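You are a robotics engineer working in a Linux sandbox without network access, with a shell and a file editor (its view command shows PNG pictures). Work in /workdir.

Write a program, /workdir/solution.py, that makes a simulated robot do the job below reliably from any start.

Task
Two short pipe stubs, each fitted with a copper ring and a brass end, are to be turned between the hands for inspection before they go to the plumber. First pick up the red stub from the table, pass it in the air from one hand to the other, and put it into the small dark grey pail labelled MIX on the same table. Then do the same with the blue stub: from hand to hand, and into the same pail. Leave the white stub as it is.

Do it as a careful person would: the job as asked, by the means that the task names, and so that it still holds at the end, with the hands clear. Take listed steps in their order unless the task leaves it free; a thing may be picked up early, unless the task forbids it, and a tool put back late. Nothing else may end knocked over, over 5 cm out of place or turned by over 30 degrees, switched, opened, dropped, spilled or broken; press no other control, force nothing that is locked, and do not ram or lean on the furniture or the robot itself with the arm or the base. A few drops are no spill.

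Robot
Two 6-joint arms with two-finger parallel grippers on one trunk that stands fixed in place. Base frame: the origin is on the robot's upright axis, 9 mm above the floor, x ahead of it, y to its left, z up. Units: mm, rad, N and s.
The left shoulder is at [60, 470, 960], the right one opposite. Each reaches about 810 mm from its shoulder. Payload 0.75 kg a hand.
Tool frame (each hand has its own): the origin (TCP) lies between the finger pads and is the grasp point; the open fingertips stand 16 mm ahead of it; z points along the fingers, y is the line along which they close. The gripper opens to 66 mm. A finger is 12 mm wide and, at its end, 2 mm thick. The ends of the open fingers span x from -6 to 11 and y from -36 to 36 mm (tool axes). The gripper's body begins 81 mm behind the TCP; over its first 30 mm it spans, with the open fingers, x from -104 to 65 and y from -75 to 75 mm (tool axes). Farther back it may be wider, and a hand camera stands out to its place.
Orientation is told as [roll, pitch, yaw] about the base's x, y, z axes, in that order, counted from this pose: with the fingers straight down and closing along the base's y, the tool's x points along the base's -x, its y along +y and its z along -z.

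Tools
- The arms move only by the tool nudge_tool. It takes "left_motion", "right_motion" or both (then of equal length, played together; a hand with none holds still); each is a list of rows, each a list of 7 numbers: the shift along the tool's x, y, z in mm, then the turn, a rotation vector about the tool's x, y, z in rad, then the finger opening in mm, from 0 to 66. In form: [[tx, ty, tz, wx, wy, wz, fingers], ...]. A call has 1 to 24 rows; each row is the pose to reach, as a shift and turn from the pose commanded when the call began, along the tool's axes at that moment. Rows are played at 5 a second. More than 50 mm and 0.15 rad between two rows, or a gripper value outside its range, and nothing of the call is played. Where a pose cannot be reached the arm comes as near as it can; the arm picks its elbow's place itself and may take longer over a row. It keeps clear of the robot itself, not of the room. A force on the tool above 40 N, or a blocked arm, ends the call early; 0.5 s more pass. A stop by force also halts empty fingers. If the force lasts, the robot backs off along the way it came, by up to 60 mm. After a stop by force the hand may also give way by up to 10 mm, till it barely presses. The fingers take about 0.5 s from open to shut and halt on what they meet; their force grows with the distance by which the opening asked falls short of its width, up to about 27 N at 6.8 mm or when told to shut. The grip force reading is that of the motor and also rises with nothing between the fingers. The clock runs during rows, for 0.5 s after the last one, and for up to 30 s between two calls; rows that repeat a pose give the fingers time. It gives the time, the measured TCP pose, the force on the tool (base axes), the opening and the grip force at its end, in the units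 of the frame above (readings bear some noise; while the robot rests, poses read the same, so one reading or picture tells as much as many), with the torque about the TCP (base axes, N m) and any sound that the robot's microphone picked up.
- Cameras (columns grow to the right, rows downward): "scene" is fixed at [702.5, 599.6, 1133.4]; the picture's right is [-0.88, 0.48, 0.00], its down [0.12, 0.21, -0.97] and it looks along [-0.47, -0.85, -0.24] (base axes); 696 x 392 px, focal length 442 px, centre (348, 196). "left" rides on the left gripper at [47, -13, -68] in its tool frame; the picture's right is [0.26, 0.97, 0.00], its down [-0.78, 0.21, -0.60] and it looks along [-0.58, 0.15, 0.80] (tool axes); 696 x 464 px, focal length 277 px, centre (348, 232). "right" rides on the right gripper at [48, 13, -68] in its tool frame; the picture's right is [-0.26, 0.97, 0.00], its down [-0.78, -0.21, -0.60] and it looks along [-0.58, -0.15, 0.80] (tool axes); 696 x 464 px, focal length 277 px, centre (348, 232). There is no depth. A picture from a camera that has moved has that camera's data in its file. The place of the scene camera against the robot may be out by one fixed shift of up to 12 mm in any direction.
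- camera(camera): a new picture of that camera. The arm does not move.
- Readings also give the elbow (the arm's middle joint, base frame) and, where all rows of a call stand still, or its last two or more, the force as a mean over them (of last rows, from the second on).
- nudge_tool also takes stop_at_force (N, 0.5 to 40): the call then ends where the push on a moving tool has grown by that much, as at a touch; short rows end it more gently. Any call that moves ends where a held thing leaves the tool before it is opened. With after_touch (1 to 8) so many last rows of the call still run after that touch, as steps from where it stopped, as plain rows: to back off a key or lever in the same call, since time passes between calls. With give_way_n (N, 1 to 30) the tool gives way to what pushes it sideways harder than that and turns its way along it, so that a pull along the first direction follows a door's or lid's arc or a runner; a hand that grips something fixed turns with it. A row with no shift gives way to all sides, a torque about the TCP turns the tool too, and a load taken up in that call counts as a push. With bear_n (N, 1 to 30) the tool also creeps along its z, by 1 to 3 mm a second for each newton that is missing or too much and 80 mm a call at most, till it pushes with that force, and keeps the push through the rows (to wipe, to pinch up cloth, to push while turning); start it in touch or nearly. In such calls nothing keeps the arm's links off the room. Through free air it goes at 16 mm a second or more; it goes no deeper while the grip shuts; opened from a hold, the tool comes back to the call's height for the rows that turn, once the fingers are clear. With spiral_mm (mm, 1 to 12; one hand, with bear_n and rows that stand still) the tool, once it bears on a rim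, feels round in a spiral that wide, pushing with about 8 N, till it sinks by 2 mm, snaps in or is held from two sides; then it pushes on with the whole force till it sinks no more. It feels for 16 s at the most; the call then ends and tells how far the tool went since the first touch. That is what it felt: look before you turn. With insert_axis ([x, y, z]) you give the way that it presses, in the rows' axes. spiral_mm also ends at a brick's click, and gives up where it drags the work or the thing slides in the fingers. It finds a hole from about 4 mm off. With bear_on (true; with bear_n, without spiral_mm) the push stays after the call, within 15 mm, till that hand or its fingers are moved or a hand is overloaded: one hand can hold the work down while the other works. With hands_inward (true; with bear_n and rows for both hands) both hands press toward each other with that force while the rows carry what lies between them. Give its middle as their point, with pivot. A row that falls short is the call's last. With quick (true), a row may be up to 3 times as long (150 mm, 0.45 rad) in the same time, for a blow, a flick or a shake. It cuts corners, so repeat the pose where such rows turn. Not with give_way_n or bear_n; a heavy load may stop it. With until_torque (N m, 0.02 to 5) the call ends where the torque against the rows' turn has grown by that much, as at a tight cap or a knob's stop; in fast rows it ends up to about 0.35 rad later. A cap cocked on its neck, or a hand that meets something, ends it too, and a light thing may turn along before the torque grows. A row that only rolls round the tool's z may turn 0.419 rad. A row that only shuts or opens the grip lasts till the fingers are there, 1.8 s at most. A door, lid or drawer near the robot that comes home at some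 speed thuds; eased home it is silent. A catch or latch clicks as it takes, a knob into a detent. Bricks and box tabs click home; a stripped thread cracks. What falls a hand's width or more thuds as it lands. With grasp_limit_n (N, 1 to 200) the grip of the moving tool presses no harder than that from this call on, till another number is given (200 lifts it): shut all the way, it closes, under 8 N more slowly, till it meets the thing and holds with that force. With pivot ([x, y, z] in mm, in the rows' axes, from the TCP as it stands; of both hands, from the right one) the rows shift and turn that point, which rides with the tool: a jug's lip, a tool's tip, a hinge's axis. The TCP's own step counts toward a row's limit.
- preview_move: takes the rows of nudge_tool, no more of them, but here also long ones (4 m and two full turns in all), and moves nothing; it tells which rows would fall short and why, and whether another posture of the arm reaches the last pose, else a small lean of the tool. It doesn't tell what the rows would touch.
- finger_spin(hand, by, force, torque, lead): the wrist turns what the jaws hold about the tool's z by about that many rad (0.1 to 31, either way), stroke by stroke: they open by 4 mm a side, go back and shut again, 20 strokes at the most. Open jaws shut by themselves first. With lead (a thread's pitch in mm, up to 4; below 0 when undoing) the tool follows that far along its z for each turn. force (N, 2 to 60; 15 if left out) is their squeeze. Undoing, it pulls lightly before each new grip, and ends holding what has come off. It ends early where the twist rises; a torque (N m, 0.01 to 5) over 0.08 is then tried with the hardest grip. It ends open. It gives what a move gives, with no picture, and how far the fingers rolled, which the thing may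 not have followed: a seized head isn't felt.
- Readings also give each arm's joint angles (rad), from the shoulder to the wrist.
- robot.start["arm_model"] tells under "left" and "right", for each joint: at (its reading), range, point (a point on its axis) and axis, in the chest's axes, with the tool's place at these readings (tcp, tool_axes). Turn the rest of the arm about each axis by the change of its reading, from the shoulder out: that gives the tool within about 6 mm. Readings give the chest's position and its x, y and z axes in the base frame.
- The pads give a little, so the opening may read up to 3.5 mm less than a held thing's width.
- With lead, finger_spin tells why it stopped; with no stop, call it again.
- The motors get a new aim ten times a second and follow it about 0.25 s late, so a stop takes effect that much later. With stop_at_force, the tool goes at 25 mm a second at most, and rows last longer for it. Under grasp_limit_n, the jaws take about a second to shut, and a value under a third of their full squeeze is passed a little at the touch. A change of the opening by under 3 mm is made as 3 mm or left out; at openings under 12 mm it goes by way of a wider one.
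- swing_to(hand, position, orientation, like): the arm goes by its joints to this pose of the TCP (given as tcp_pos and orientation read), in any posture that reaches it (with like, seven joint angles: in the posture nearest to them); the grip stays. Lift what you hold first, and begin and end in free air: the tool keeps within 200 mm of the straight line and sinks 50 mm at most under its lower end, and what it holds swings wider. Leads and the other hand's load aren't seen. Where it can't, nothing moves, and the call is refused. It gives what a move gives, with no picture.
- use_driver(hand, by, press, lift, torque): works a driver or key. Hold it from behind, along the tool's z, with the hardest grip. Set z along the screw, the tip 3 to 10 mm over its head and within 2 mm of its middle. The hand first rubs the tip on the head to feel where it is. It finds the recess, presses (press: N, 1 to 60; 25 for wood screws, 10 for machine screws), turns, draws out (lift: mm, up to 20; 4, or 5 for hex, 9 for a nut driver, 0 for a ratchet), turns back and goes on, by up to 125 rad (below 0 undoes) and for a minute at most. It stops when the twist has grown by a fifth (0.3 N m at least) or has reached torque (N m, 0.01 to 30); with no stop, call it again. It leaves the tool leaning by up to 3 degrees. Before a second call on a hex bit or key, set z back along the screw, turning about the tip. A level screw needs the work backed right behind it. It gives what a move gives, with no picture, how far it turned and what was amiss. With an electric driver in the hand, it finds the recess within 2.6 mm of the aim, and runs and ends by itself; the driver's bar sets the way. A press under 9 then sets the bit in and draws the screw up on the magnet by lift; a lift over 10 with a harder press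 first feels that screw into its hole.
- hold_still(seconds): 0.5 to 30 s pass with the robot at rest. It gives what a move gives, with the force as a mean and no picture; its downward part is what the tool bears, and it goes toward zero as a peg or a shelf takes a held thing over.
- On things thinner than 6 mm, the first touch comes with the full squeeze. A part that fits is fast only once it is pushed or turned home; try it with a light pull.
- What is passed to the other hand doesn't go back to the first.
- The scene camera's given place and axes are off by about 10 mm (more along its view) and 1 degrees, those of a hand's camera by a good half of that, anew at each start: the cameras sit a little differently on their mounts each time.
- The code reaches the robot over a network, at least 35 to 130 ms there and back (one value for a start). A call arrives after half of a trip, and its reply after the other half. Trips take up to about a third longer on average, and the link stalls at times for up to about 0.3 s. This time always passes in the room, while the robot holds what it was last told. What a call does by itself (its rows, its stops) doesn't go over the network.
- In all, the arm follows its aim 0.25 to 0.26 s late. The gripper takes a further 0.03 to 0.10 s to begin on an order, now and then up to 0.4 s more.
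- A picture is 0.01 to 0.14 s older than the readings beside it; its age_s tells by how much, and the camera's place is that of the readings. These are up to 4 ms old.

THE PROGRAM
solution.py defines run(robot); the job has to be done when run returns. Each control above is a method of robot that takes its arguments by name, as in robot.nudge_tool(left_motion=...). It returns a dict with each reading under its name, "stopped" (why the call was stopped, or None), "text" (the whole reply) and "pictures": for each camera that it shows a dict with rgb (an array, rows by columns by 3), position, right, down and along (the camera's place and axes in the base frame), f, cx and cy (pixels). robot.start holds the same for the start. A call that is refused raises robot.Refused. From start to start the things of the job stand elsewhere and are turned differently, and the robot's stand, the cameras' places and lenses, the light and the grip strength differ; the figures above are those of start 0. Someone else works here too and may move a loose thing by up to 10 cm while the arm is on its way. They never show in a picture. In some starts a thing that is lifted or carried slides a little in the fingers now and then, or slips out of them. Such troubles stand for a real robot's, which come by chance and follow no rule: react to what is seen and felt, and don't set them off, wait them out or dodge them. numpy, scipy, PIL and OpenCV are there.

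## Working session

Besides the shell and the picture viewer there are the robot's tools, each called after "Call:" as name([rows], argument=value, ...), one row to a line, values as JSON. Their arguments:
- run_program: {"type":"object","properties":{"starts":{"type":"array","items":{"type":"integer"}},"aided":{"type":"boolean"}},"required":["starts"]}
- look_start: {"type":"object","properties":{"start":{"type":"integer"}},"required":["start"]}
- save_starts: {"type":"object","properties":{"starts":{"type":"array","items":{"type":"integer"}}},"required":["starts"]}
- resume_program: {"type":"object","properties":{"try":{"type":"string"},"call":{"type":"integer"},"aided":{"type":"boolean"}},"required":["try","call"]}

Start 0 reads:
time_s: 0.0
left_tcp_pos: [326.9, 138.0, 1062.3]
left_orientation: [0.009, 0.005, 0.0]
left_ft_force: [1.0, -0.9, 1.1]
left_moment: [0.04, 0.06, 0.03]
left_width: 65.9
left_grasp_force: 0.0
left_joint angles: [0.894, 0.239, 0.0, 1.248, -0.002, 1.665, 0.894]
left_elbow: [141.0, 369.0, 1236.8]
right_tcp_pos: [271.1, -103.1, 1062.3]
right_orientation: [-0.01, 0.004, 0.002]
right_ft_force: [0.7, -1.3, -0.6]
right_moment: [-0.02, 0.0, -0.04]
right_width: 65.9
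right_grasp_force: 0.0
right_joint angles: [1.049, 0.23, 0.0, 1.262, -0.002, 1.662, 1.047]
right_elbow: [122.9, -359.7, 1237.9]
chest position: [-0.2, 0.2, 960.0]
chest axes: [[1.0, -0.0002, 0.0], [0.0002, 1.0, 0.0], [0.0, 0.0, 1.0]]
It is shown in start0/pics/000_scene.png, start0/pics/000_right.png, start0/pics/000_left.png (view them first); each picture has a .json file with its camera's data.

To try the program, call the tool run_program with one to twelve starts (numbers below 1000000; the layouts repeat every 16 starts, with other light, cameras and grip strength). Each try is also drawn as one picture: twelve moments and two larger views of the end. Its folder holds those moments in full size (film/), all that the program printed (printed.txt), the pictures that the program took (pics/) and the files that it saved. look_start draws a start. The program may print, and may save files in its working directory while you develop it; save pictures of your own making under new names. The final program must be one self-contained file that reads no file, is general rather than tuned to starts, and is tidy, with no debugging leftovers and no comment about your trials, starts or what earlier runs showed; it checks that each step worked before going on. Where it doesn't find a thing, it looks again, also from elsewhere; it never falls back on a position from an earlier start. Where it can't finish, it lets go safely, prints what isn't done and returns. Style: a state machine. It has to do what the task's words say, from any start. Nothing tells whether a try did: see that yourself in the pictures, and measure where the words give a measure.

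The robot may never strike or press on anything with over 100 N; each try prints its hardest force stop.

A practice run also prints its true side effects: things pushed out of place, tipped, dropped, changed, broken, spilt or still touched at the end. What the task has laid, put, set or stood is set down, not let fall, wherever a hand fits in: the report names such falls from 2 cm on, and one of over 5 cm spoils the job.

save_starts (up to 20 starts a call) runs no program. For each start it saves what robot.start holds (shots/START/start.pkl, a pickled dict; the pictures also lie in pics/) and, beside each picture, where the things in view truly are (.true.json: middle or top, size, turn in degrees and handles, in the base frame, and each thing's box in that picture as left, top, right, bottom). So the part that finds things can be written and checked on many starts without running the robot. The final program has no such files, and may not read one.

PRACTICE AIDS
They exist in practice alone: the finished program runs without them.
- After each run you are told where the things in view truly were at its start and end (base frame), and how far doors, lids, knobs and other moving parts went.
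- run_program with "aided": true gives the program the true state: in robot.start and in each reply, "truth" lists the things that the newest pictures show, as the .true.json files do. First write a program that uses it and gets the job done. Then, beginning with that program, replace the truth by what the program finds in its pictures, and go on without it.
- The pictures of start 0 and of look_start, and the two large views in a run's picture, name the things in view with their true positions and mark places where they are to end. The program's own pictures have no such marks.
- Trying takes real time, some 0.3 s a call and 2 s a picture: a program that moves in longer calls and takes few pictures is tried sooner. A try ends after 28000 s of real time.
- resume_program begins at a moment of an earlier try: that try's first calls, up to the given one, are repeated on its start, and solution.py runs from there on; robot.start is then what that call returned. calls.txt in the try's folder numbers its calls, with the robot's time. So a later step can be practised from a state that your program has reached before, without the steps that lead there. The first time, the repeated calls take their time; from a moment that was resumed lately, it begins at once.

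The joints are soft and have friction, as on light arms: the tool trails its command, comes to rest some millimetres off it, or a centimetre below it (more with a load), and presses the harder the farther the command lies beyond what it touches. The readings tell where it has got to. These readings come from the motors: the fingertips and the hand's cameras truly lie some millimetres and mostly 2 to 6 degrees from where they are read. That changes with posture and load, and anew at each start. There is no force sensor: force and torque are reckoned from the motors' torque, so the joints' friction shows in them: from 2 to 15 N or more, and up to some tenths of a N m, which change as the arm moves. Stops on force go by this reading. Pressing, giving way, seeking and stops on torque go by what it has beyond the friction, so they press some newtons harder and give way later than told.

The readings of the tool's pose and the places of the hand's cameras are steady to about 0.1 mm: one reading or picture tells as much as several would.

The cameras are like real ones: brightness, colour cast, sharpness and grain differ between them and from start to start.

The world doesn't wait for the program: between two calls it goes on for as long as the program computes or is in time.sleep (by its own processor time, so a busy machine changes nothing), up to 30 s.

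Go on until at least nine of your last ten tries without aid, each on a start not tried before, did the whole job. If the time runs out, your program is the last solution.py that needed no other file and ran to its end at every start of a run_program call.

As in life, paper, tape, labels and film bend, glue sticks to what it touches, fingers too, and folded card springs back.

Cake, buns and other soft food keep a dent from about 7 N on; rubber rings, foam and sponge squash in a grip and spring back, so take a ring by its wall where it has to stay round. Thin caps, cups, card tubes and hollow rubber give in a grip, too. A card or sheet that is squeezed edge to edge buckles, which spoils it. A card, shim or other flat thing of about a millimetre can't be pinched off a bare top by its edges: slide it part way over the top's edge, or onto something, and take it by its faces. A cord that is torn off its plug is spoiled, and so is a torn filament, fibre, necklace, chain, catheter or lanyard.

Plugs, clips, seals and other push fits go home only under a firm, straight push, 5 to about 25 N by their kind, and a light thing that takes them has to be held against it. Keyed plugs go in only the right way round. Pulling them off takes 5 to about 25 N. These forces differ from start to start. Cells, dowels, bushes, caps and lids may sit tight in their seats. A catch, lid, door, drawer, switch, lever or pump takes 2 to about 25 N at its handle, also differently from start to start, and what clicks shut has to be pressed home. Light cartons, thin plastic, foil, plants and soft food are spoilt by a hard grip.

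```bash
cd /workdir && ls -laR . | head -50 && for f in start0/pics/*.json; do echo $f; cat $f; echo; done; nproc; free -g; python3 -V
```

```text
.:
total 16
drwxr-xr-x  4 agent agent 4096 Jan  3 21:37 .
drwxr-xr-x 22 root  root  4096 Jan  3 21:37 ..
drwxr-xr-x  2 agent agent 4096 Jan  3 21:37 pics
drwxr-xr-x  3 agent agent 4096 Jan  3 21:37 start0

./pics:
total 8
drwxr-xr-x 2 agent agent 4096 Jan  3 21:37 .
drwxr-xr-x 4 agent agent 4096 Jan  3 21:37 ..

./start0:
total 12
drwxr-xr-x 3 agent agent 4096 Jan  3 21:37 .
drwxr-xr-x 4 agent agent 4096 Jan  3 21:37 ..
drwxr-xr-x 2 agent agent 4096 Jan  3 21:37 pics

./start0/pics:
total 1304
drwxr-xr-x 2 agent agent   4096 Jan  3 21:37 .
drwxr-xr-x 3 agent agent   4096 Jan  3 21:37 ..
-rw-r--r-- 1 agent agent    195 Jan  1  1970 000_left.json
-rw-r--r-- 1 agent agent 414495 Jan  1  1970 000_left.png
-rw-r--r-- 1 agent agent    198 Jan  1  1970 000_right.json
-rw-r--r-- 1 agent agent 503525 Jan  1  1970 000_right.png
-rw-r--r-- 1 agent agent    194 Jan  1  1970 000_scene.json
-rw-r--r-- 1 agent agent 392448 Jan  1  1970 000_scene.png
start0/pics/000_left.json
{"position": [280.7, 125.4, 1130.9], "right": [-0.256, 0.9666, 0.0107], "down": [0.7789, 0.1997, 0.5946], "along": [0.5726, 0.1605, -0.8039], "f": 277.3, "cx": 348.0, "cy": 232.0, "age_s": 0.037}
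start0/pics/000_right.json
{"position": [223.5, -90.5, 1130.7], "right": [0.2552, 0.9668, -0.0112], "down": [0.7784, -0.1986, 0.5955], "along": [0.5735, -0.1607, -0.8033], "f": 277.3, "cx": 348.0, "cy": 232.0, "age_s": 0.052}
start0/pics/000_scene.json
{"position": [702.5, 599.6, 1133.4], "right": [-0.8766, 0.4812, 0.0], "down": [0.1178, 0.2145, -0.9696], "along": [-0.4665, -0.85, -0.2447], "f": 441.5, "cx": 348.0, "cy": 196.0, "age_s": 0.042}
2
               total        used        free      shared  buff/cache   available
Mem:               3           0           3           0           0           3
Swap:              0           0           0
Python 3.13.15
```

View /workdir/start0/pics/000_scene.png

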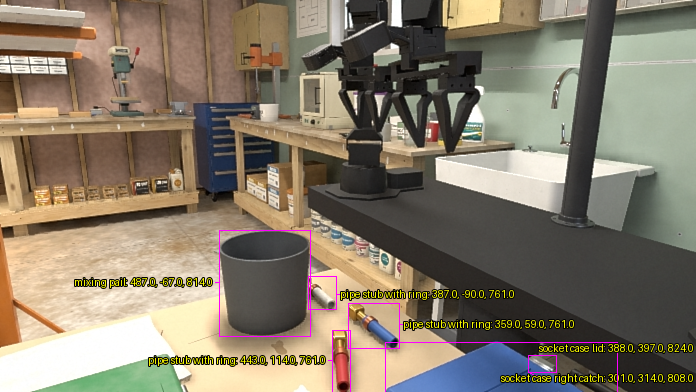

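View /workdir/start0/pics/000_right.png

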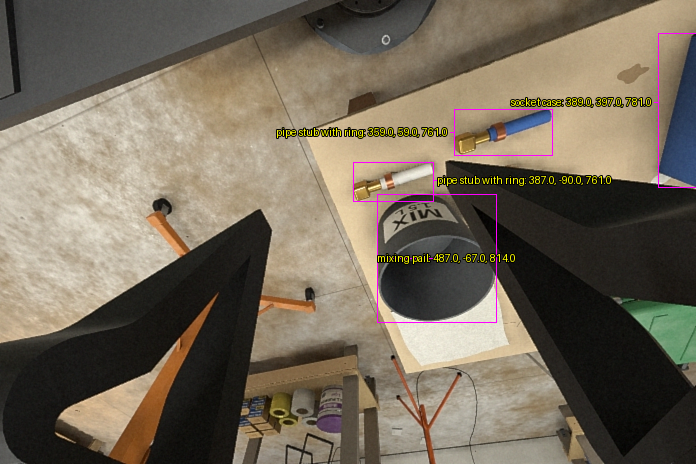

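View /workdir/start0/pics/000_left.png

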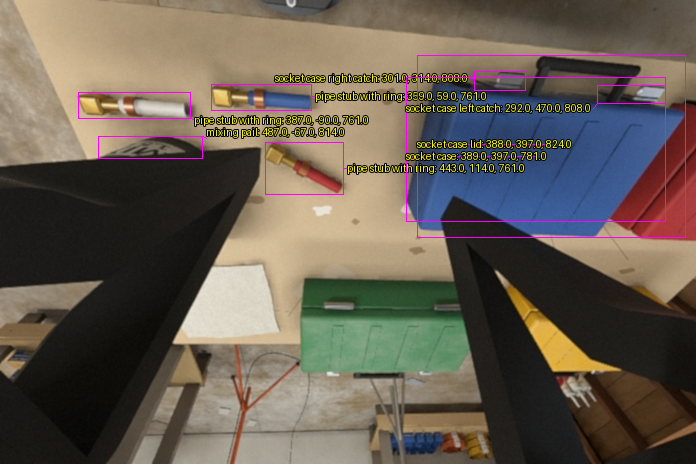

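Call:
save_starts(starts=[0,1,2,3,4,5,6,7,8,9,10,11,12,13,14,15])

```text
shots/0: start.pkl, pics/000_scene.true.json, pics/000_right.true.json, pics/000_left.true.json
shots/1: start.pkl, pics/000_scene.true.json, pics/000_right.true.json, pics/000_left.true.json
shots/2: start.pkl, pics/000_scene.true.json, pics/000_right.true.json, pics/000_left.true.json
shots/3: start.pkl, pics/000_scene.true.json, pics/000_right.true.json, pics/000_left.true.json
shots/4: start.pkl, pics/000_scene.true.json, pics/000_right.true.json, pics/000_left.true.json
shots/5: start.pkl, pics/000_scene.true.json, pics/000_right.true.json, pics/000_left.true.json
shots/6: start.pkl, pics/000_scene.true.json, pics/000_right.true.json, pics/000_left.true.json
shots/7: start.pkl, pics/000_scene.true.json, pics/000_right.true.json, pics/000_left.true.json
shots/8: start.pkl, pics/000_scene.true.json, pics/000_right.true.json, pics/000_left.true.json
shots/9: start.pkl, pics/000_scene.true.json, pics/000_right.true.json, pics/000_left.true.json
shots/10: start.pkl, pics/000_scene.true.json, pics/000_right.true.json, pics/000_left.true.json
shots/11: start.pkl, pics/000_scene.true.json, pics/000_right.true.json, pics/000_left.true.json
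shots/12: start.pkl, pics/000_scene.true.json, pics/000_right.true.json, pics/000_left.true.json
shots/13: start.pkl, pics/000_scene.true.json, pics/000_right.true.json, pics/000_left.true.json
shots/14: start.pkl, pics/000_scene.true.json, pics/000_right.true.json, pics/000_left.true.json
shots/15: start.pkl, pics/000_scene.true.json, pics/000_right.true.json, pics/000_left.true.json
```

```bash
cd /workdir && ls -R shots/0 && for f in shots/0/pics/*.true.json; do echo $f; cat $f; echo; done; python3 -c "
import pickle,pprint
d=pickle.load(open('shots/0/start.pkl','rb'))
for k,v in d.items():
    if k=='pictures':
        for c,p in v.items(): print(c,{a:(b if a!='rgb' else (b.shape,b.dtype)) for a,b in p.items()})
    else: print(k); pprint.pprint(v,width=160)
"; pip list 2>/dev/null
```

```text
shots/0:
pics
start.pkl

shots/0/pics:
000_left.json
000_left.png
000_left.true.json
000_right.json
000_right.png
000_right.true.json
000_scene.json
000_scene.png
000_scene.true.json
shots/0/pics/000_left.true.json
{"time_s": 0.0, "things": [{"name": "pipe stub with ring", "centre": [443.0, 114.0, 761.0], "size": [113.0, 22.0, 22.0], "yaw": -115.0, "tilt": 2, "foot_top_z": [749.0, 774.0], "box": [265, 142, 343, 194]}, {"name": "mixing pail", "centre": [487.0, -67.0, 814.0], "size": [144.0, 140.0, 125.0], "yaw": -86.0, "tilt": 0, "foot_top_z": [751.0, 876.0], "box": [98, 136, 202, 158]}, {"name": "pipe stub with ring", "centre": [359.0, 59.0, 761.0], "size": [113.0, 22.0, 22.0], "yaw": -87.0, "tilt": 2, "foot_top_z": [749.0, 774.0], "box": [211, 84, 311, 110]}, {"name": "socket case right catch", "centre": [301.0, 314.0, 808.0], "handles": [[296.0, 314.0, 823.0]], "moves": "turns", "axis": [0.06, -1.0, 0.0], "pivot": [302.0, 314.0, 777.0], "now": 0.0, "shut_open": [0.0, 80.0],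 "box": [474, 71, 525, 90]}, {"name": "pipe stub with ring", "centre": [387.0, -90.0, 761.0], "size": [113.0, 22.0, 22.0], "yaw": -87.0, "tilt": 2, "foot_top_z": [749.0, 774.0], "box": [78, 92, 190, 118]}, {"name": "socket case lid", "centre": [388.0, 397.0, 824.0], "handles": [[275.0, 391.0, 824.0]], "moves": "turns", "axis": [-0.06, 1.0, 0.0], "pivot": [477.0, 402.0, 812.0], "now": -0.0, "shut_open": [0.0, 100.0], "box": [417, 55, 685, 237]}, {"name": "socket case", "centre": [389.0, 397.0, 781.0], "size": [260.0, 170.0, 60.0], "yaw": -87.0, "tilt": 0, "foot_top_z": [751.0, 811.0], "box": [406, 77, 665, 221]}, {"name": "socket case left catch", "centre": [292.0, 470.0, 808.0], "handles": [[287.0, 470.0, 823.0]], "moves": "turns", "axis": [0.06, -1.0, 0.0], "pivot": [293.0, 470.0, 777.0], "now": 0.0, "shut_open": [0.0, 80.0], "box": [597, 85, 665, 103]}]}
shots/0/pics/000_right.true.json
{"time_s": 0.0, "things": [{"name": "pipe stub with ring", "centre": [443.0, 114.0, 761.0], "size": [113.0, 22.0, 22.0], "yaw": -115.0, "tilt": 2, "foot_top_z": [749.0, 774.0]}, {"name": "mixing pail", "centre": [487.0, -67.0, 814.0], "size": [144.0, 140.0, 125.0], "yaw": -86.0, "tilt": 0, "foot_top_z": [751.0, 876.0], "box": [377, 194, 496, 322]}, {"name": "pipe stub with ring", "centre": [359.0, 59.0, 761.0], "size": [113.0, 22.0, 22.0], "yaw": -87.0, "tilt": 2, "foot_top_z": [749.0, 774.0], "box": [454, 109, 552, 155]}, {"name": "socket case right catch", "centre": [301.0, 314.0, 808.0], "handles": [[296.0, 314.0, 823.0]], "moves": "turns", "axis": [0.06, -1.0, 0.0], "pivot": [302.0, 314.0, 777.0], "now": 0.0, "shut_open": [0.0, 80.0]}, {"name": "pipe stub with ring", "centre": [387.0, -90.0, 761.0], "size": [113.0, 22.0, 22.0], "yaw": -87.0, "tilt": 2, "foot_top_z": [749.0, 774.0],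 "box": [353, 162, 433, 201]}, {"name": "socket case lid", "centre": [388.0, 397.0, 824.0], "handles": [[275.0, 391.0, 824.0]], "moves": "turns", "axis": [-0.06, 1.0, 0.0], "pivot": [477.0, 402.0, 812.0], "now": -0.0, "shut_open": [0.0, 100.0]}, {"name": "socket case", "centre": [389.0, 397.0, 781.0], "size": [260.0, 170.0, 60.0], "yaw": -87.0, "tilt": 0, "foot_top_z": [751.0, 811.0], "box": [658, 33, 696, 187]}, {"name": "socket case left catch", "centre": [292.0, 470.0, 808.0], "handles": [[287.0, 470.0, 823.0]], "moves": "turns", "axis": [0.06, -1.0, 0.0], "pivot": [293.0, 470.0, 777.0], "now": 0.0, "shut_open": [0.0, 80.0]}]}
shots/0/pics/000_scene.true.json
{"time_s": 0.0, "things": [{"name": "pipe stub with ring", "centre": [443.0, 114.0, 761.0], "size": [113.0, 22.0, 22.0], "yaw": -115.0, "tilt": 2, "foot_top_z": [749.0, 774.0], "box": [332, 330, 350, 392]}, {"name": "mixing pail", "centre": [487.0, -67.0, 814.0], "size": [144.0, 140.0, 125.0], "yaw": -86.0, "tilt": 0, "foot_top_z": [751.0, 876.0], "box": [219, 230, 310, 336]}, {"name": "pipe stub with ring", "centre": [359.0, 59.0, 761.0], "size": [113.0, 22.0, 22.0], "yaw": -87.0, "tilt": 2, "foot_top_z": [749.0, 774.0], "box": [348, 303, 399, 348]}, {"name": "socket case right catch", "centre": [301.0, 314.0, 808.0], "handles": [[296.0, 314.0, 823.0]], "moves": "turns", "axis": [0.06, -1.0, 0.0], "pivot": [302.0, 314.0, 777.0], "now": 0.0, "shut_open": [0.0, 80.0], "box": [528, 355, 556, 372]}, {"name": "pipe stub with ring", "centre": [387.0, -90.0, 761.0], "size": [113.0, 22.0, 22.0], "yaw": -87.0, "tilt": 2, "foot_top_z": [749.0, 774.0], "box": [308, 276, 336, 309]}, {"name": "socket case lid", "centre": [388.0, 397.0, 824.0], "handles": [[275.0, 391.0, 824.0]], "moves": "turns", "axis": [-0.06, 1.0, 0.0], "pivot":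 [477.0, 402.0, 812.0], "now": -0.0, "shut_open": [0.0, 100.0], "box": [385, 342, 617, 392]}, {"name": "socket case", "centre": [389.0, 397.0, 781.0], "size": [260.0, 170.0, 60.0], "yaw": -87.0, "tilt": 0, "foot_top_z": [751.0, 811.0]}, {"name": "socket case left catch", "centre": [292.0, 470.0, 808.0], "handles": [[287.0, 470.0, 823.0]], "moves": "turns", "axis": [0.06, -1.0, 0.0], "pivot": [293.0, 470.0, 777.0], "now": 0.0, "shut_open": [0.0, 80.0]}]}
stopped
None
text
('time_s: 0.0\n'
 'left_tcp_pos: [326.9, 138.0, 1062.3]\n'
 'left_orientation: [0.009, 0.005, 0.0]\n'
 'left_ft_force: [1.0, -0.9, 1.1]\n'
 'left_moment: [0.04, 0.06, 0.03]\n'
 'left_width: 65.9\n'
 'left_grasp_force: 0.0\n'
 'left_joint angles: [0.894, 0.239, 0.0, 1.248, -0.002, 1.665, 0.894]\n'
 'left_elbow: [141.0, 369.0, 1236.8]\n'
 'right_tcp_pos: [271.1, -103.1, 1062.3]\n'
 'right_orientation: [-0.01, 0.004, 0.002]\n'
 'right_ft_force: [0.7, -1.3, -0.6]\n'
 'right_moment: [-0.02, 0.0, -0.04]\n'
 'right_width: 65.9\n'
 'right_grasp_force: 0.0\n'
 'right_joint angles: [1.049, 0.23, 0.0, 1.262, -0.002, 1.662, 1.047]\n'
 'right_elbow: [122.9, -359.7, 1237.9]\n'
 'chest position: [-0.2, 0.2, 960.0]\n'
 'chest axes: [[1.0, -0.0002, 0.0], [0.0002, 1.0, 0.0], [0.0, 0.0, 1.0]]')
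time_s
0.0
left_tcp_pos
[326.9, 138.0, 1062.3]
left_orientation
[0.009, 0.005, 0.0]
left_ft_force
[1.0, -0.9, 1.1]
left_moment
[0.04, 0.06, 0.03]
left_width
65.9
left_grasp_force
0.0
left_joint angles
[0.894, 0.239, 0.0, 1.248, -0.002, 1.665, 0.894]
left_elbow
[141.0, 369.0, 1236.8]
right_tcp_pos
[271.1, -103.1, 1062.3]
right_orientation
[-0.01, 0.004, 0.002]
right_ft_force
[0.7, -1.3, -0.6]
right_moment
[-0.02, 0.0, -0.04]
right_width
65.9
right_grasp_force
0.0
right_joint angles
[1.049, 0.23, 0.0, 1.262, -0.002, 1.662, 1.047]
right_elbow
[122.9, -359.7, 1237.9]
chest position
[-0.2, 0.2, 960.0]
chest axes
[[1.0, -0.0002, 0.0], [0.0002, 1.0, 0.0], [0.0, 0.0, 1.0]]
scene {'position': array([ 702.5,  599.6, 1133.4]), 'right': array([-0.8766,  0.4812,  0.    ]), 'down': array([ 0.1178,  0.2145, -0.9696]), 'along': array([-0.4665, -0.85  , -0.2447]), 'f': 441.5, 'cx': 348.0, 'cy': 196.0, 'age_s': 0.042, 'rgb': ((392, 696, 3), dtype('uint8'))}
right {'position': array([ 223.5,  -90.5, 1130.7]), 'right': array([ 0.2552,  0.9668, -0.0112]), 'down': array([ 0.7784, -0.1986,  0.5955]), 'along': array([ 0.5735, -0.1607, -0.8033]), 'f': 277.3, 'cx': 348.0, 'cy': 232.0, 'age_s': 0.052, 'rgb': ((464, 696, 3), dtype('uint8'))}
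left {'position': array([ 280.7,  125.4, 1130.9]), 'right': array([-0.256 ,  0.9666,  0.0107]), 'down': array([0.7789, 0.1997, 0.5946]), 'along': array([ 0.5726,  0.1605, -0.8039]), 'f': 277.3, 'cx': 348.0, 'cy': 232.0, 'age_s': 0.037, 'rgb': ((464, 696, 3), dtype('uint8'))}
arm_model
{'left': {'at': [0.89396, 0.23946, 0.0, 1.24878, -0.00105, 1.66452, 0.89378],
          'axis': [[0.0, 0.0, -1.0],
                   [0.7796, 0.6263, 0.0],
                   [0.0, 0.0, 0.0],
                   [0.7796, 0.6263, 0.0],
                   [-0.6241, 0.7769, -0.0824],
                   [0.7795, 0.6264, 0.0011],
                   [0.0061, -0.0094, 0.9999]],
          'point': [[60.0, 470.0, -48.1],
                    [60.0, 470.0, 0.0],
                    [60.0, 470.0, 0.0],
                    [140.8, 369.4, 277.3],
                    [265.6, 214.0, 293.8],
                    [328.1, 136.3, 302.0],
                    [327.4, 137.3, 197.3]],
          'range': [[-3.05433, 3.05433], [-1.81514, 1.22173], [0.0, 0.0], [0.03491, 3.10669], [-3.05433, 3.05433], [-1.8326, 2.19911], [-3.05433, 3.05433]],
          'slides': [False, False, False, False, False, False, False],
          'tcp': [326.9, 138.2, 102.3],
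          'tool_axes': [[-1.0, -0.0006, 0.0053], [-0.0006, 1.0, 0.0094], [-0.0053, 0.0094, -0.9999]]},
 'right': {'at': [1.04912, 0.23073, 0.0, 1.261, -0.00122, 1.66173, 1.04685],
           'axis': [[0.0, 0.0, 1.0],
                    [-0.867, 0.4983, 0.0],
                    [0.0, 0.0, 0.0],
                    [-0.867, 0.4983, 0.0],
                    [0.4968, 0.8643, 0.0789],
                    [-0.8669, 0.4984, -0.0012],
                    [-0.0049, -0.011, -0.9999]],
           'point': [[60.0, -470.0, -48.0],
                     [60.0, -470.0, 0.0],
                     [60.0, -470.0, 0.0],
                     [123.1, -360.2, 278.4],
                     [222.4, -187.4, 294.2],
                     [272.1, -101.0, 302.1],
                     [271.6, -102.1, 197.3]],
           'range': [[-3.05433, 3.05433], [-1.81514, 1.22173], [0.0, 0.0], [0.03491, 3.10669], [-3.05433, 3.05433], [-1.8326, 2.19911], [-3.05433, 3.05433]],
           'slides': [False, False, False, False, False, False, False],
           'tcp': [271.2, -103.1, 102.3],
           'tool_axes': [[-1.0, -0.0014, 0.0041], [-0.0014, 0.9999, -0.011], [-0.0041, -0.011, -0.9999]]}}
```

```bash
cd /workdir && python3 -c "
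import numpy, scipy, cv2, PIL; print(numpy.__version__, scipy.__version__, cv2.__version__, PIL.__version__)
try:
    import matplotlib; print('mpl')
except Exception as e: print(e)
"
cat > summ.py <<'E'
import json,pickle,sys,numpy as np
for s in range(16):
    d=pickle.load(open(f'shots/{s}/start.pkl','rb'))
    t=json.load(open(f'shots/{s}/pics/000_scene.true.json'))
    print('==',s,d['left_tcp_pos'],d['left_orientation'],d['right_tcp_pos'],d['right_orientation'],d['chest position'],'scene',d['pictures']['scene']['position'],d['pictures']['scene']['along'],[d['pictures'][c]['f'] for c in d['pictures']])
    for th in t['things']:
        if 'size' in th: print('   ',th['name'],th['centre'],th['size'],th['yaw'],th['tilt'],th['foot_top_z'])
E
python3 summ.py
python3 -c "
from PIL import Image
for k in range(4):
    im=Image.new('RGB',(696*3,464*4))
    for i in range(4):
        for j,c in enumerate(['scene','right','left']):
            im.paste(Image.open(f'shots/{4*k+i}/pics/000_{c}.png'),(696*j,464*i))
    im.save(f'pics/sheet{k}.png')
"
```

```text
2.3.5 1.16.1 4.12.0 12.3.0
No module named 'matplotlib'
== 0 [326.9, 138.0, 1062.3] [0.009, 0.005, 0.0] [271.1, -103.1, 1062.3] [-0.01, 0.004, 0.002] [-0.2, 0.2, 960.0] scene [ 702.5  599.6 1133.4] [-0.4665 -0.85   -0.2447] [441.5, 277.3, 277.3]
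    pipe stub with ring [443.0, 114.0, 761.0] [113.0, 22.0, 22.0] -115.0 2 [749.0, 774.0]
    mixing pail [487.0, -67.0, 814.0] [144.0, 140.0, 125.0] -86.0 0 [751.0, 876.0]
    pipe stub with ring [359.0, 59.0, 761.0] [113.0, 22.0, 22.0] -87.0 2 [749.0, 774.0]
    pipe stub with ring [387.0, -90.0, 761.0] [113.0, 22.0, 22.0] -87.0 2 [749.0, 774.0]
    socket case [389.0, 397.0, 781.0] [260.0, 170.0, 60.0] -87.0 0 [751.0, 811.0]
== 1 [260.9, 126.4, 1070.2] [0.012, 0.009, 0.0] [279.6, -75.3, 1069.8] [-0.012, 0.009, 0.002] [-0.0, -0.1, 960.1] scene [ 818.1  565.9 1164.3] [-0.5679 -0.7799 -0.2631] [458.2, 277.3, 277.3]
    pipe stub with ring [419.0, 129.0, 770.0] [113.0, 22.0, 22.0] -92.0 2 [757.0, 782.0]
    mixing pail [502.0, -38.0, 822.0] [144.0, 140.0, 125.0] -113.0 0 [760.0, 885.0]
    pipe stub with ring [382.0, 87.0, 770.0] [113.0, 22.0, 22.0] -92.0 2 [757.0, 782.0]
    pipe stub with ring [373.0, -70.0, 770.0] [113.0, 22.0, 22.0] -92.0 2 [757.0, 782.0]
    socket case [416.0, 415.0, 790.0] [260.0, 170.0, 60.0] -92.0 0 [760.0, 820.0]
== 2 [262.9, 121.8, 1072.7] [0.01, 0.007, -0.002] [267.9, -113.0, 1072.2] [-0.011, 0.005, 0.002] [0.0, -0.0, 960.0] scene [ 564.8  630.3 1223.8] [-0.2881 -0.8904 -0.3523] [446.1, 277.3, 277.3]
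    pipe stub with ring [416.0, 92.0, 772.0] [113.0, 22.0, 22.0] -84.0 2 [759.0, 784.0]
    mixing pail [496.0, -71.0, 824.0] [144.0, 140.0, 125.0] 179.0 0 [761.0, 887.0]
    pipe stub with ring [361.0, 36.0, 772.0] [113.0, 22.0, 22.0] -84.0 2 [759.0, 784.0]
    pipe stub with ring [396.0, -111.0, 772.0] [113.0, 22.0, 22.0] -84.0 2 [759.0, 784.0]
    large wrench socket [361.0, 289.0, 780.0] [22.0, 22.0, 28.0] -87.0 0 [766.0, 794.0]
    socket case [378.0, 376.0, 791.0] [260.0, 170.0, 60.0] -84.0 0 [761.0, 821.0]
== 3 [269.6, 108.1, 1077.6] [0.01, 0.005, -0.002] [272.6, -100.3, 1077.1] [-0.01, 0.007, 0.002] [-0.0, -0.1, 960.0] scene [ 831.9  895.7 1214.1] [-0.4299 -0.8767 -0.2158] [538.5, 277.3, 277.3]
    pipe stub with ring [419.0, 63.0, 776.0] [113.0, 22.0, 22.0] 113.0 2 [764.0, 789.0]
    mixing pail [506.0, -86.0, 829.0] [144.0, 140.0, 125.0] 17.0 0 [766.0, 892.0]
    pipe stub with ring [364.0, 45.0, 776.0] [113.0, 22.0, 22.0] -84.0 2 [764.0, 789.0]
    pipe stub with ring [398.0, -103.0, 776.0] [113.0, 22.0, 22.0] -84.0 2 [764.0, 789.0]
    socket case [381.0, 384.0, 796.0] [260.0, 170.0, 60.0] -84.0 0 [766.0, 826.0]
== 4 [319.5, 153.6, 1066.5] [0.012, 0.009, -0.002] [271.3, -104.3, 1105.8] [-0.012, 0.007, 0.0] [0.1, 0.1, 960.2] scene [ 590.6 -635.  1159. ] [-0.3365  0.917  -0.214 ] [525.3, 277.3, 277.3]
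    pipe stub with ring [390.0, 73.0, 766.0] [113.0, 22.0, 22.0] 118.0 2 [754.0, 779.0]
    mixing pail [514.0, -14.0, 819.0] [144.0, 140.0, 125.0] -85.0 0 [756.0, 881.0]
    pipe stub with ring [298.0, 64.0, 766.0] [113.0, 22.0, 22.0] -50.0 2 [754.0, 779.0]
    pipe stub with ring [349.0, -66.0, 766.0] [113.0, 22.0, 22.0] -85.0 2 [754.0, 779.0]
    socket case [334.0, 421.0, 786.0] [260.0, 170.0, 60.0] -85.0 0 [756.0, 816.0]
== 5 [264.5, 119.0, 1071.3] [0.011, 0.007, -0.002] [278.7, -80.4, 1070.4] [-0.012, 0.005, 0.0] [-0.0, -0.2, 960.3] scene [ 734.3  529.4 1155.9] [-0.5575 -0.7881 -0.261 ] [439.5, 277.3, 277.3]
    pipe stub with ring [413.0, 85.0, 770.0] [113.0, 22.0, 22.0] -177.0 2 [758.0, 783.0]
    mixing pail [457.0, -75.0, 823.0] [144.0, 140.0, 125.0] 80.0 0 [760.0, 885.0]
    pipe stub with ring [298.0, 40.0, 770.0] [113.0, 22.0, 22.0] 51.0 2 [758.0, 783.0]
    pipe stub with ring [345.0, -79.0, 770.0] [113.0, 22.0, 22.0] -87.0 2 [758.0, 783.0]
    socket case [346.0, 408.0, 790.0] [260.0, 170.0, 60.0] -87.0 0 [760.0, 820.0]
== 6 [269.6, 107.5, 1110.3] [0.009, 0.003, -0.002] [312.9, -166.5, 1069.1] [-0.009, 0.006, 0.001] [0.0, -0.0, 960.1] scene [ 903.   384.1 1101. ] [-0.7578 -0.632  -0.162 ] [473.8, 277.3, 277.3]
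    pipe stub with ring [345.0, 86.0, 768.0] [113.0, 22.0, 22.0] -87.0 2 [755.0, 780.0]
    mixing pail [453.0, -108.0, 820.0] [144.0, 140.0, 125.0] 32.0 0 [758.0, 883.0]
    pipe stub with ring [273.0, 35.0, 768.0] [113.0, 22.0, 22.0] -66.0 2 [755.0, 780.0]
    pipe stub with ring [316.0, -116.0, 768.0] [113.0, 22.0, 22.0] -87.0 2 [755.0, 780.0]
    socket case [320.0, 371.0, 788.0] [260.0, 170.0, 60.0] -87.0 0 [758.0, 818.0]
== 7 [338.6, 246.4, 1081.9] [0.006, 0.005, 0.0] [280.6, -75.7, 1111.6] [-0.011, 0.009, 0.002] [-0.0, -0.0, 960.0] scene [ 337.9 -595.6 1273.3] [ 0.0421  0.9298 -0.3655] [528.8, 277.3, 277.3]
    pipe stub with ring [416.0, 95.0, 780.0] [113.0, 22.0, 22.0] 78.0 2 [767.0, 792.0]
    mixing pail [550.0, 36.0, 832.0] [144.0, 140.0, 125.0] -94.0 0 [770.0, 895.0]
    pipe stub with ring [350.0, 65.0, 780.0] [113.0, 22.0, 22.0] 86.0 2 [767.0, 792.0]
    large wrench socket [366.0, 329.0, 789.0] [22.0, 22.0, 28.0] -95.0 0 [775.0, 803.0]
    pipe stub with ring [390.0, -71.0, 780.0] [113.0, 22.0, 22.0] -90.0 2 [767.0, 792.0]
    socket case [422.0, 415.0, 800.0] [260.0, 170.0, 60.0] -90.0 0 [770.0, 830.0]
== 8 [327.5, 260.1, 1063.3] [0.003, 0.009, 0.0] [286.1, -49.3, 1062.0] [-0.012, 0.007, 0.0] [0.1, -0.1, 959.9] scene [ 558.7  697.6 1263.9] [-0.3181 -0.862  -0.3947] [497.3, 277.3, 277.3]
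    pipe stub with ring [337.0, 135.0, 762.0] [113.0, 22.0, 22.0] -89.0 2 [749.0, 774.0]
    mixing pail [450.0, 57.0, 814.0] [144.0, 140.0, 125.0] -87.0 0 [752.0, 877.0]
    pipe stub with ring [294.0, 64.0, 762.0] [113.0, 22.0, 22.0] -95.0 2 [749.0, 774.0]
    pipe stub with ring [302.0, -66.0, 762.0] [113.0, 22.0, 22.0] -89.0 2 [749.0, 774.0]
    socket case [320.0, 421.0, 782.0] [260.0, 170.0, 60.0] -89.0 0 [752.0, 812.0]
    marking case [663.0, 299.0, 787.0] [320.0, 170.0, 70.0] 91.0 0 [752.0, 822.0]
== 9 [309.1, 173.8, 1074.8] [0.009, 0.007, 0.002] [264.9, -116.9, 1074.1] [-0.009, 0.009, 0.0] [0.2, 0.1, 959.9] scene [ 856.6  432.4 1159. ] [-0.735  -0.6358 -0.2358] [460.8, 277.3, 277.3]
    pipe stub with ring [374.0, 65.0, 773.0] [113.0, 22.0, 22.0] -96.0 2 [761.0, 786.0]
    mixing pail [472.0, 2.0, 826.0] [144.0, 140.0, 125.0] -95.0 0 [763.0, 888.0]
    pipe stub with ring [310.0, 21.0, 773.0] [113.0, 22.0, 22.0] -96.0 2 [761.0, 786.0]
    pipe stub with ring [314.0, -130.0, 773.0] [113.0, 22.0, 22.0] -96.0 2 [761.0, 786.0]
    socket case [393.0, 351.0, 793.0] [260.0, 170.0, 60.0] -96.0 0 [763.0, 823.0]
== 10 [314.0, 164.8, 1079.9] [0.011, 0.007, 0.0] [280.6, -72.4, 1079.0] [-0.012, 0.007, 0.0] [0.1, 0.0, 960.1] scene [ 751.9  610.6 1116.6] [-0.526  -0.8362 -0.1552] [488.3, 277.3, 277.3]
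    pipe stub with ring [368.0, 66.0, 779.0] [113.0, 22.0, 22.0] 78.0 2 [767.0, 792.0]
    mixing pail [501.0, 8.0, 832.0] [144.0, 140.0, 125.0] -98.0 0 [769.0, 894.0]
    pipe stub with ring [315.0, 67.0, 779.0] [113.0, 22.0, 22.0] -92.0 2 [767.0, 792.0]
    pipe stub with ring [331.0, -84.0, 779.0] [113.0, 22.0, 22.0] -92.0 2 [767.0, 792.0]
    socket case [374.0, 402.0, 799.0] [260.0, 170.0, 60.0] -92.0 0 [769.0, 829.0]
== 11 [270.3, 106.0, 1073.3] [0.012, 0.007, 0.0] [276.5, -87.5, 1073.1] [-0.014, 0.007, 0.0] [-0.1, -0.0, 959.9] scene [ 629.1  616.5 1197.3] [-0.3795 -0.8797 -0.2865] [487.0, 277.3, 277.3]
    pipe stub with ring [375.0, 38.0, 773.0] [113.0, 22.0, 22.0] 89.0 2 [760.0, 785.0]
    mixing pail [508.0, -27.0, 825.0] [144.0, 140.0, 125.0] -91.0 0 [763.0, 888.0]
    pipe stub with ring [330.0, 21.0, 773.0] [113.0, 22.0, 22.0] -90.0 2 [760.0, 785.0]
    pipe stub with ring [351.0, -128.0, 773.0] [113.0, 22.0, 22.0] -90.0 2 [760.0, 785.0]
    socket case [378.0, 358.0, 793.0] [260.0, 170.0, 60.0] -90.0 0 [763.0, 823.0]
== 12 [339.4, 245.0, 1062.5] [0.007, 0.009, 0.0] [278.0, -83.1, 1061.1] [-0.012, 0.002, 0.0] [0.1, 0.2, 959.8] scene [ 602.8 -528.2 1261.8] [-0.4348  0.8065 -0.4006] [509.4, 277.3, 277.3]
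    pipe stub with ring [337.0, 99.0, 761.0] [113.0, 22.0, 22.0] -87.0 2 [749.0, 774.0]
    mixing pail [457.0, 15.0, 814.0] [144.0, 140.0, 125.0] -165.0 0 [751.0, 876.0]
    pipe stub with ring [290.0, 36.0, 761.0] [113.0, 22.0, 22.0] 107.0 2 [749.0, 774.0]
    large wrench socket [291.0, 298.0, 770.0] [22.0, 22.0, 28.0] -90.0 0 [756.0, 784.0]
    large wrench socket [261.0, 295.0, 770.0] [22.0, 22.0, 28.0] -91.0 0 [756.0, 784.0]
    pipe stub with ring [308.0, -103.0, 761.0] [113.0, 22.0, 22.0] -87.0 2 [749.0, 774.0]
    socket case [311.0, 384.0, 781.0] [260.0, 170.0, 60.0] -87.0 0 [751.0, 811.0]
    marking case [658.0, 273.0, 786.0] [320.0, 170.0, 70.0] 93.0 0 [751.0, 821.0]
== 13 [264.4, 119.9, 1077.2] [0.011, 0.005, -0.002] [267.0, -113.7, 1076.9] [-0.011, 0.004, 0.0] [0.1, -0.1, 960.0] scene [ 728.9  562.7 1194.6] [-0.486  -0.8249 -0.2887] [473.8, 277.3, 277.3]
    pipe stub with ring [393.0, 60.0, 776.0] [113.0, 22.0, 22.0] -100.0 2 [763.0, 788.0]
    mixing pail [498.0, -127.0, 828.0] [144.0, 140.0, 125.0] 125.0 0 [766.0, 891.0]
    pipe stub with ring [330.0, 31.0, 776.0] [113.0, 22.0, 22.0] -93.0 2 [763.0, 788.0]
    pipe stub with ring [364.0, -107.0, 776.0] [113.0, 22.0, 22.0] -91.0 2 [763.0, 788.0]
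    socket case [405.0, 378.0, 796.0] [260.0, 170.0, 60.0] -91.0 0 [766.0, 826.0]
== 14 [268.5, 110.1, 1067.9] [0.007, 0.007, 0.0] [260.5, -128.3, 1122.1] [-0.011, 0.007, 0.0] [-0.0, 0.1, 960.0] scene [ 580.5 -752.5 1129.2] [-0.2306  0.9606 -0.1552] [538.5, 277.3, 277.3]
    pipe stub with ring [443.0, 55.0, 767.0] [113.0, 22.0, 22.0] 72.0 2 [754.0, 779.0]
    mixing pail [536.0, -116.0, 819.0] [144.0, 140.0, 125.0] 68.0 0 [757.0, 882.0]
    pipe stub with ring [369.0, 27.0, 767.0] [113.0, 22.0, 22.0] -107.0 2 [754.0, 779.0]
    pipe stub with ring [402.0, -113.0, 767.0] [113.0, 22.0, 22.0] -88.0 2 [754.0, 779.0]
    socket case [414.0, 374.0, 787.0] [260.0, 170.0, 60.0] -88.0 0 [757.0, 817.0]
== 15 [336.9, 248.7, 1064.3] [0.007, 0.007, 0.0] [282.2, -67.2, 1062.4] [-0.012, 0.005, 0.0] [-0.1, -0.1, 960.1] scene [ 626.5  716.7 1209. ] [-0.3433 -0.8773 -0.3354] [459.8, 277.3, 277.3]
    pipe stub with ring [409.0, 179.0, 762.0] [113.0, 22.0, 22.0] -86.0 2 [750.0, 775.0]
    mixing pail [490.0, 13.0, 815.0] [144.0, 140.0, 125.0] 106.0 0 [752.0, 877.0]
    pipe stub with ring [344.0, 106.0, 762.0] [113.0, 22.0, 22.0] -119.0 2 [750.0, 775.0]
    pipe stub with ring [382.0, -23.0, 762.0] [113.0, 22.0, 22.0] -86.0 2 [750.0, 775.0]
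    socket case [379.0, 464.0, 782.0] [260.0, 170.0, 60.0] -86.0 0 [752.0, 812.0]
```

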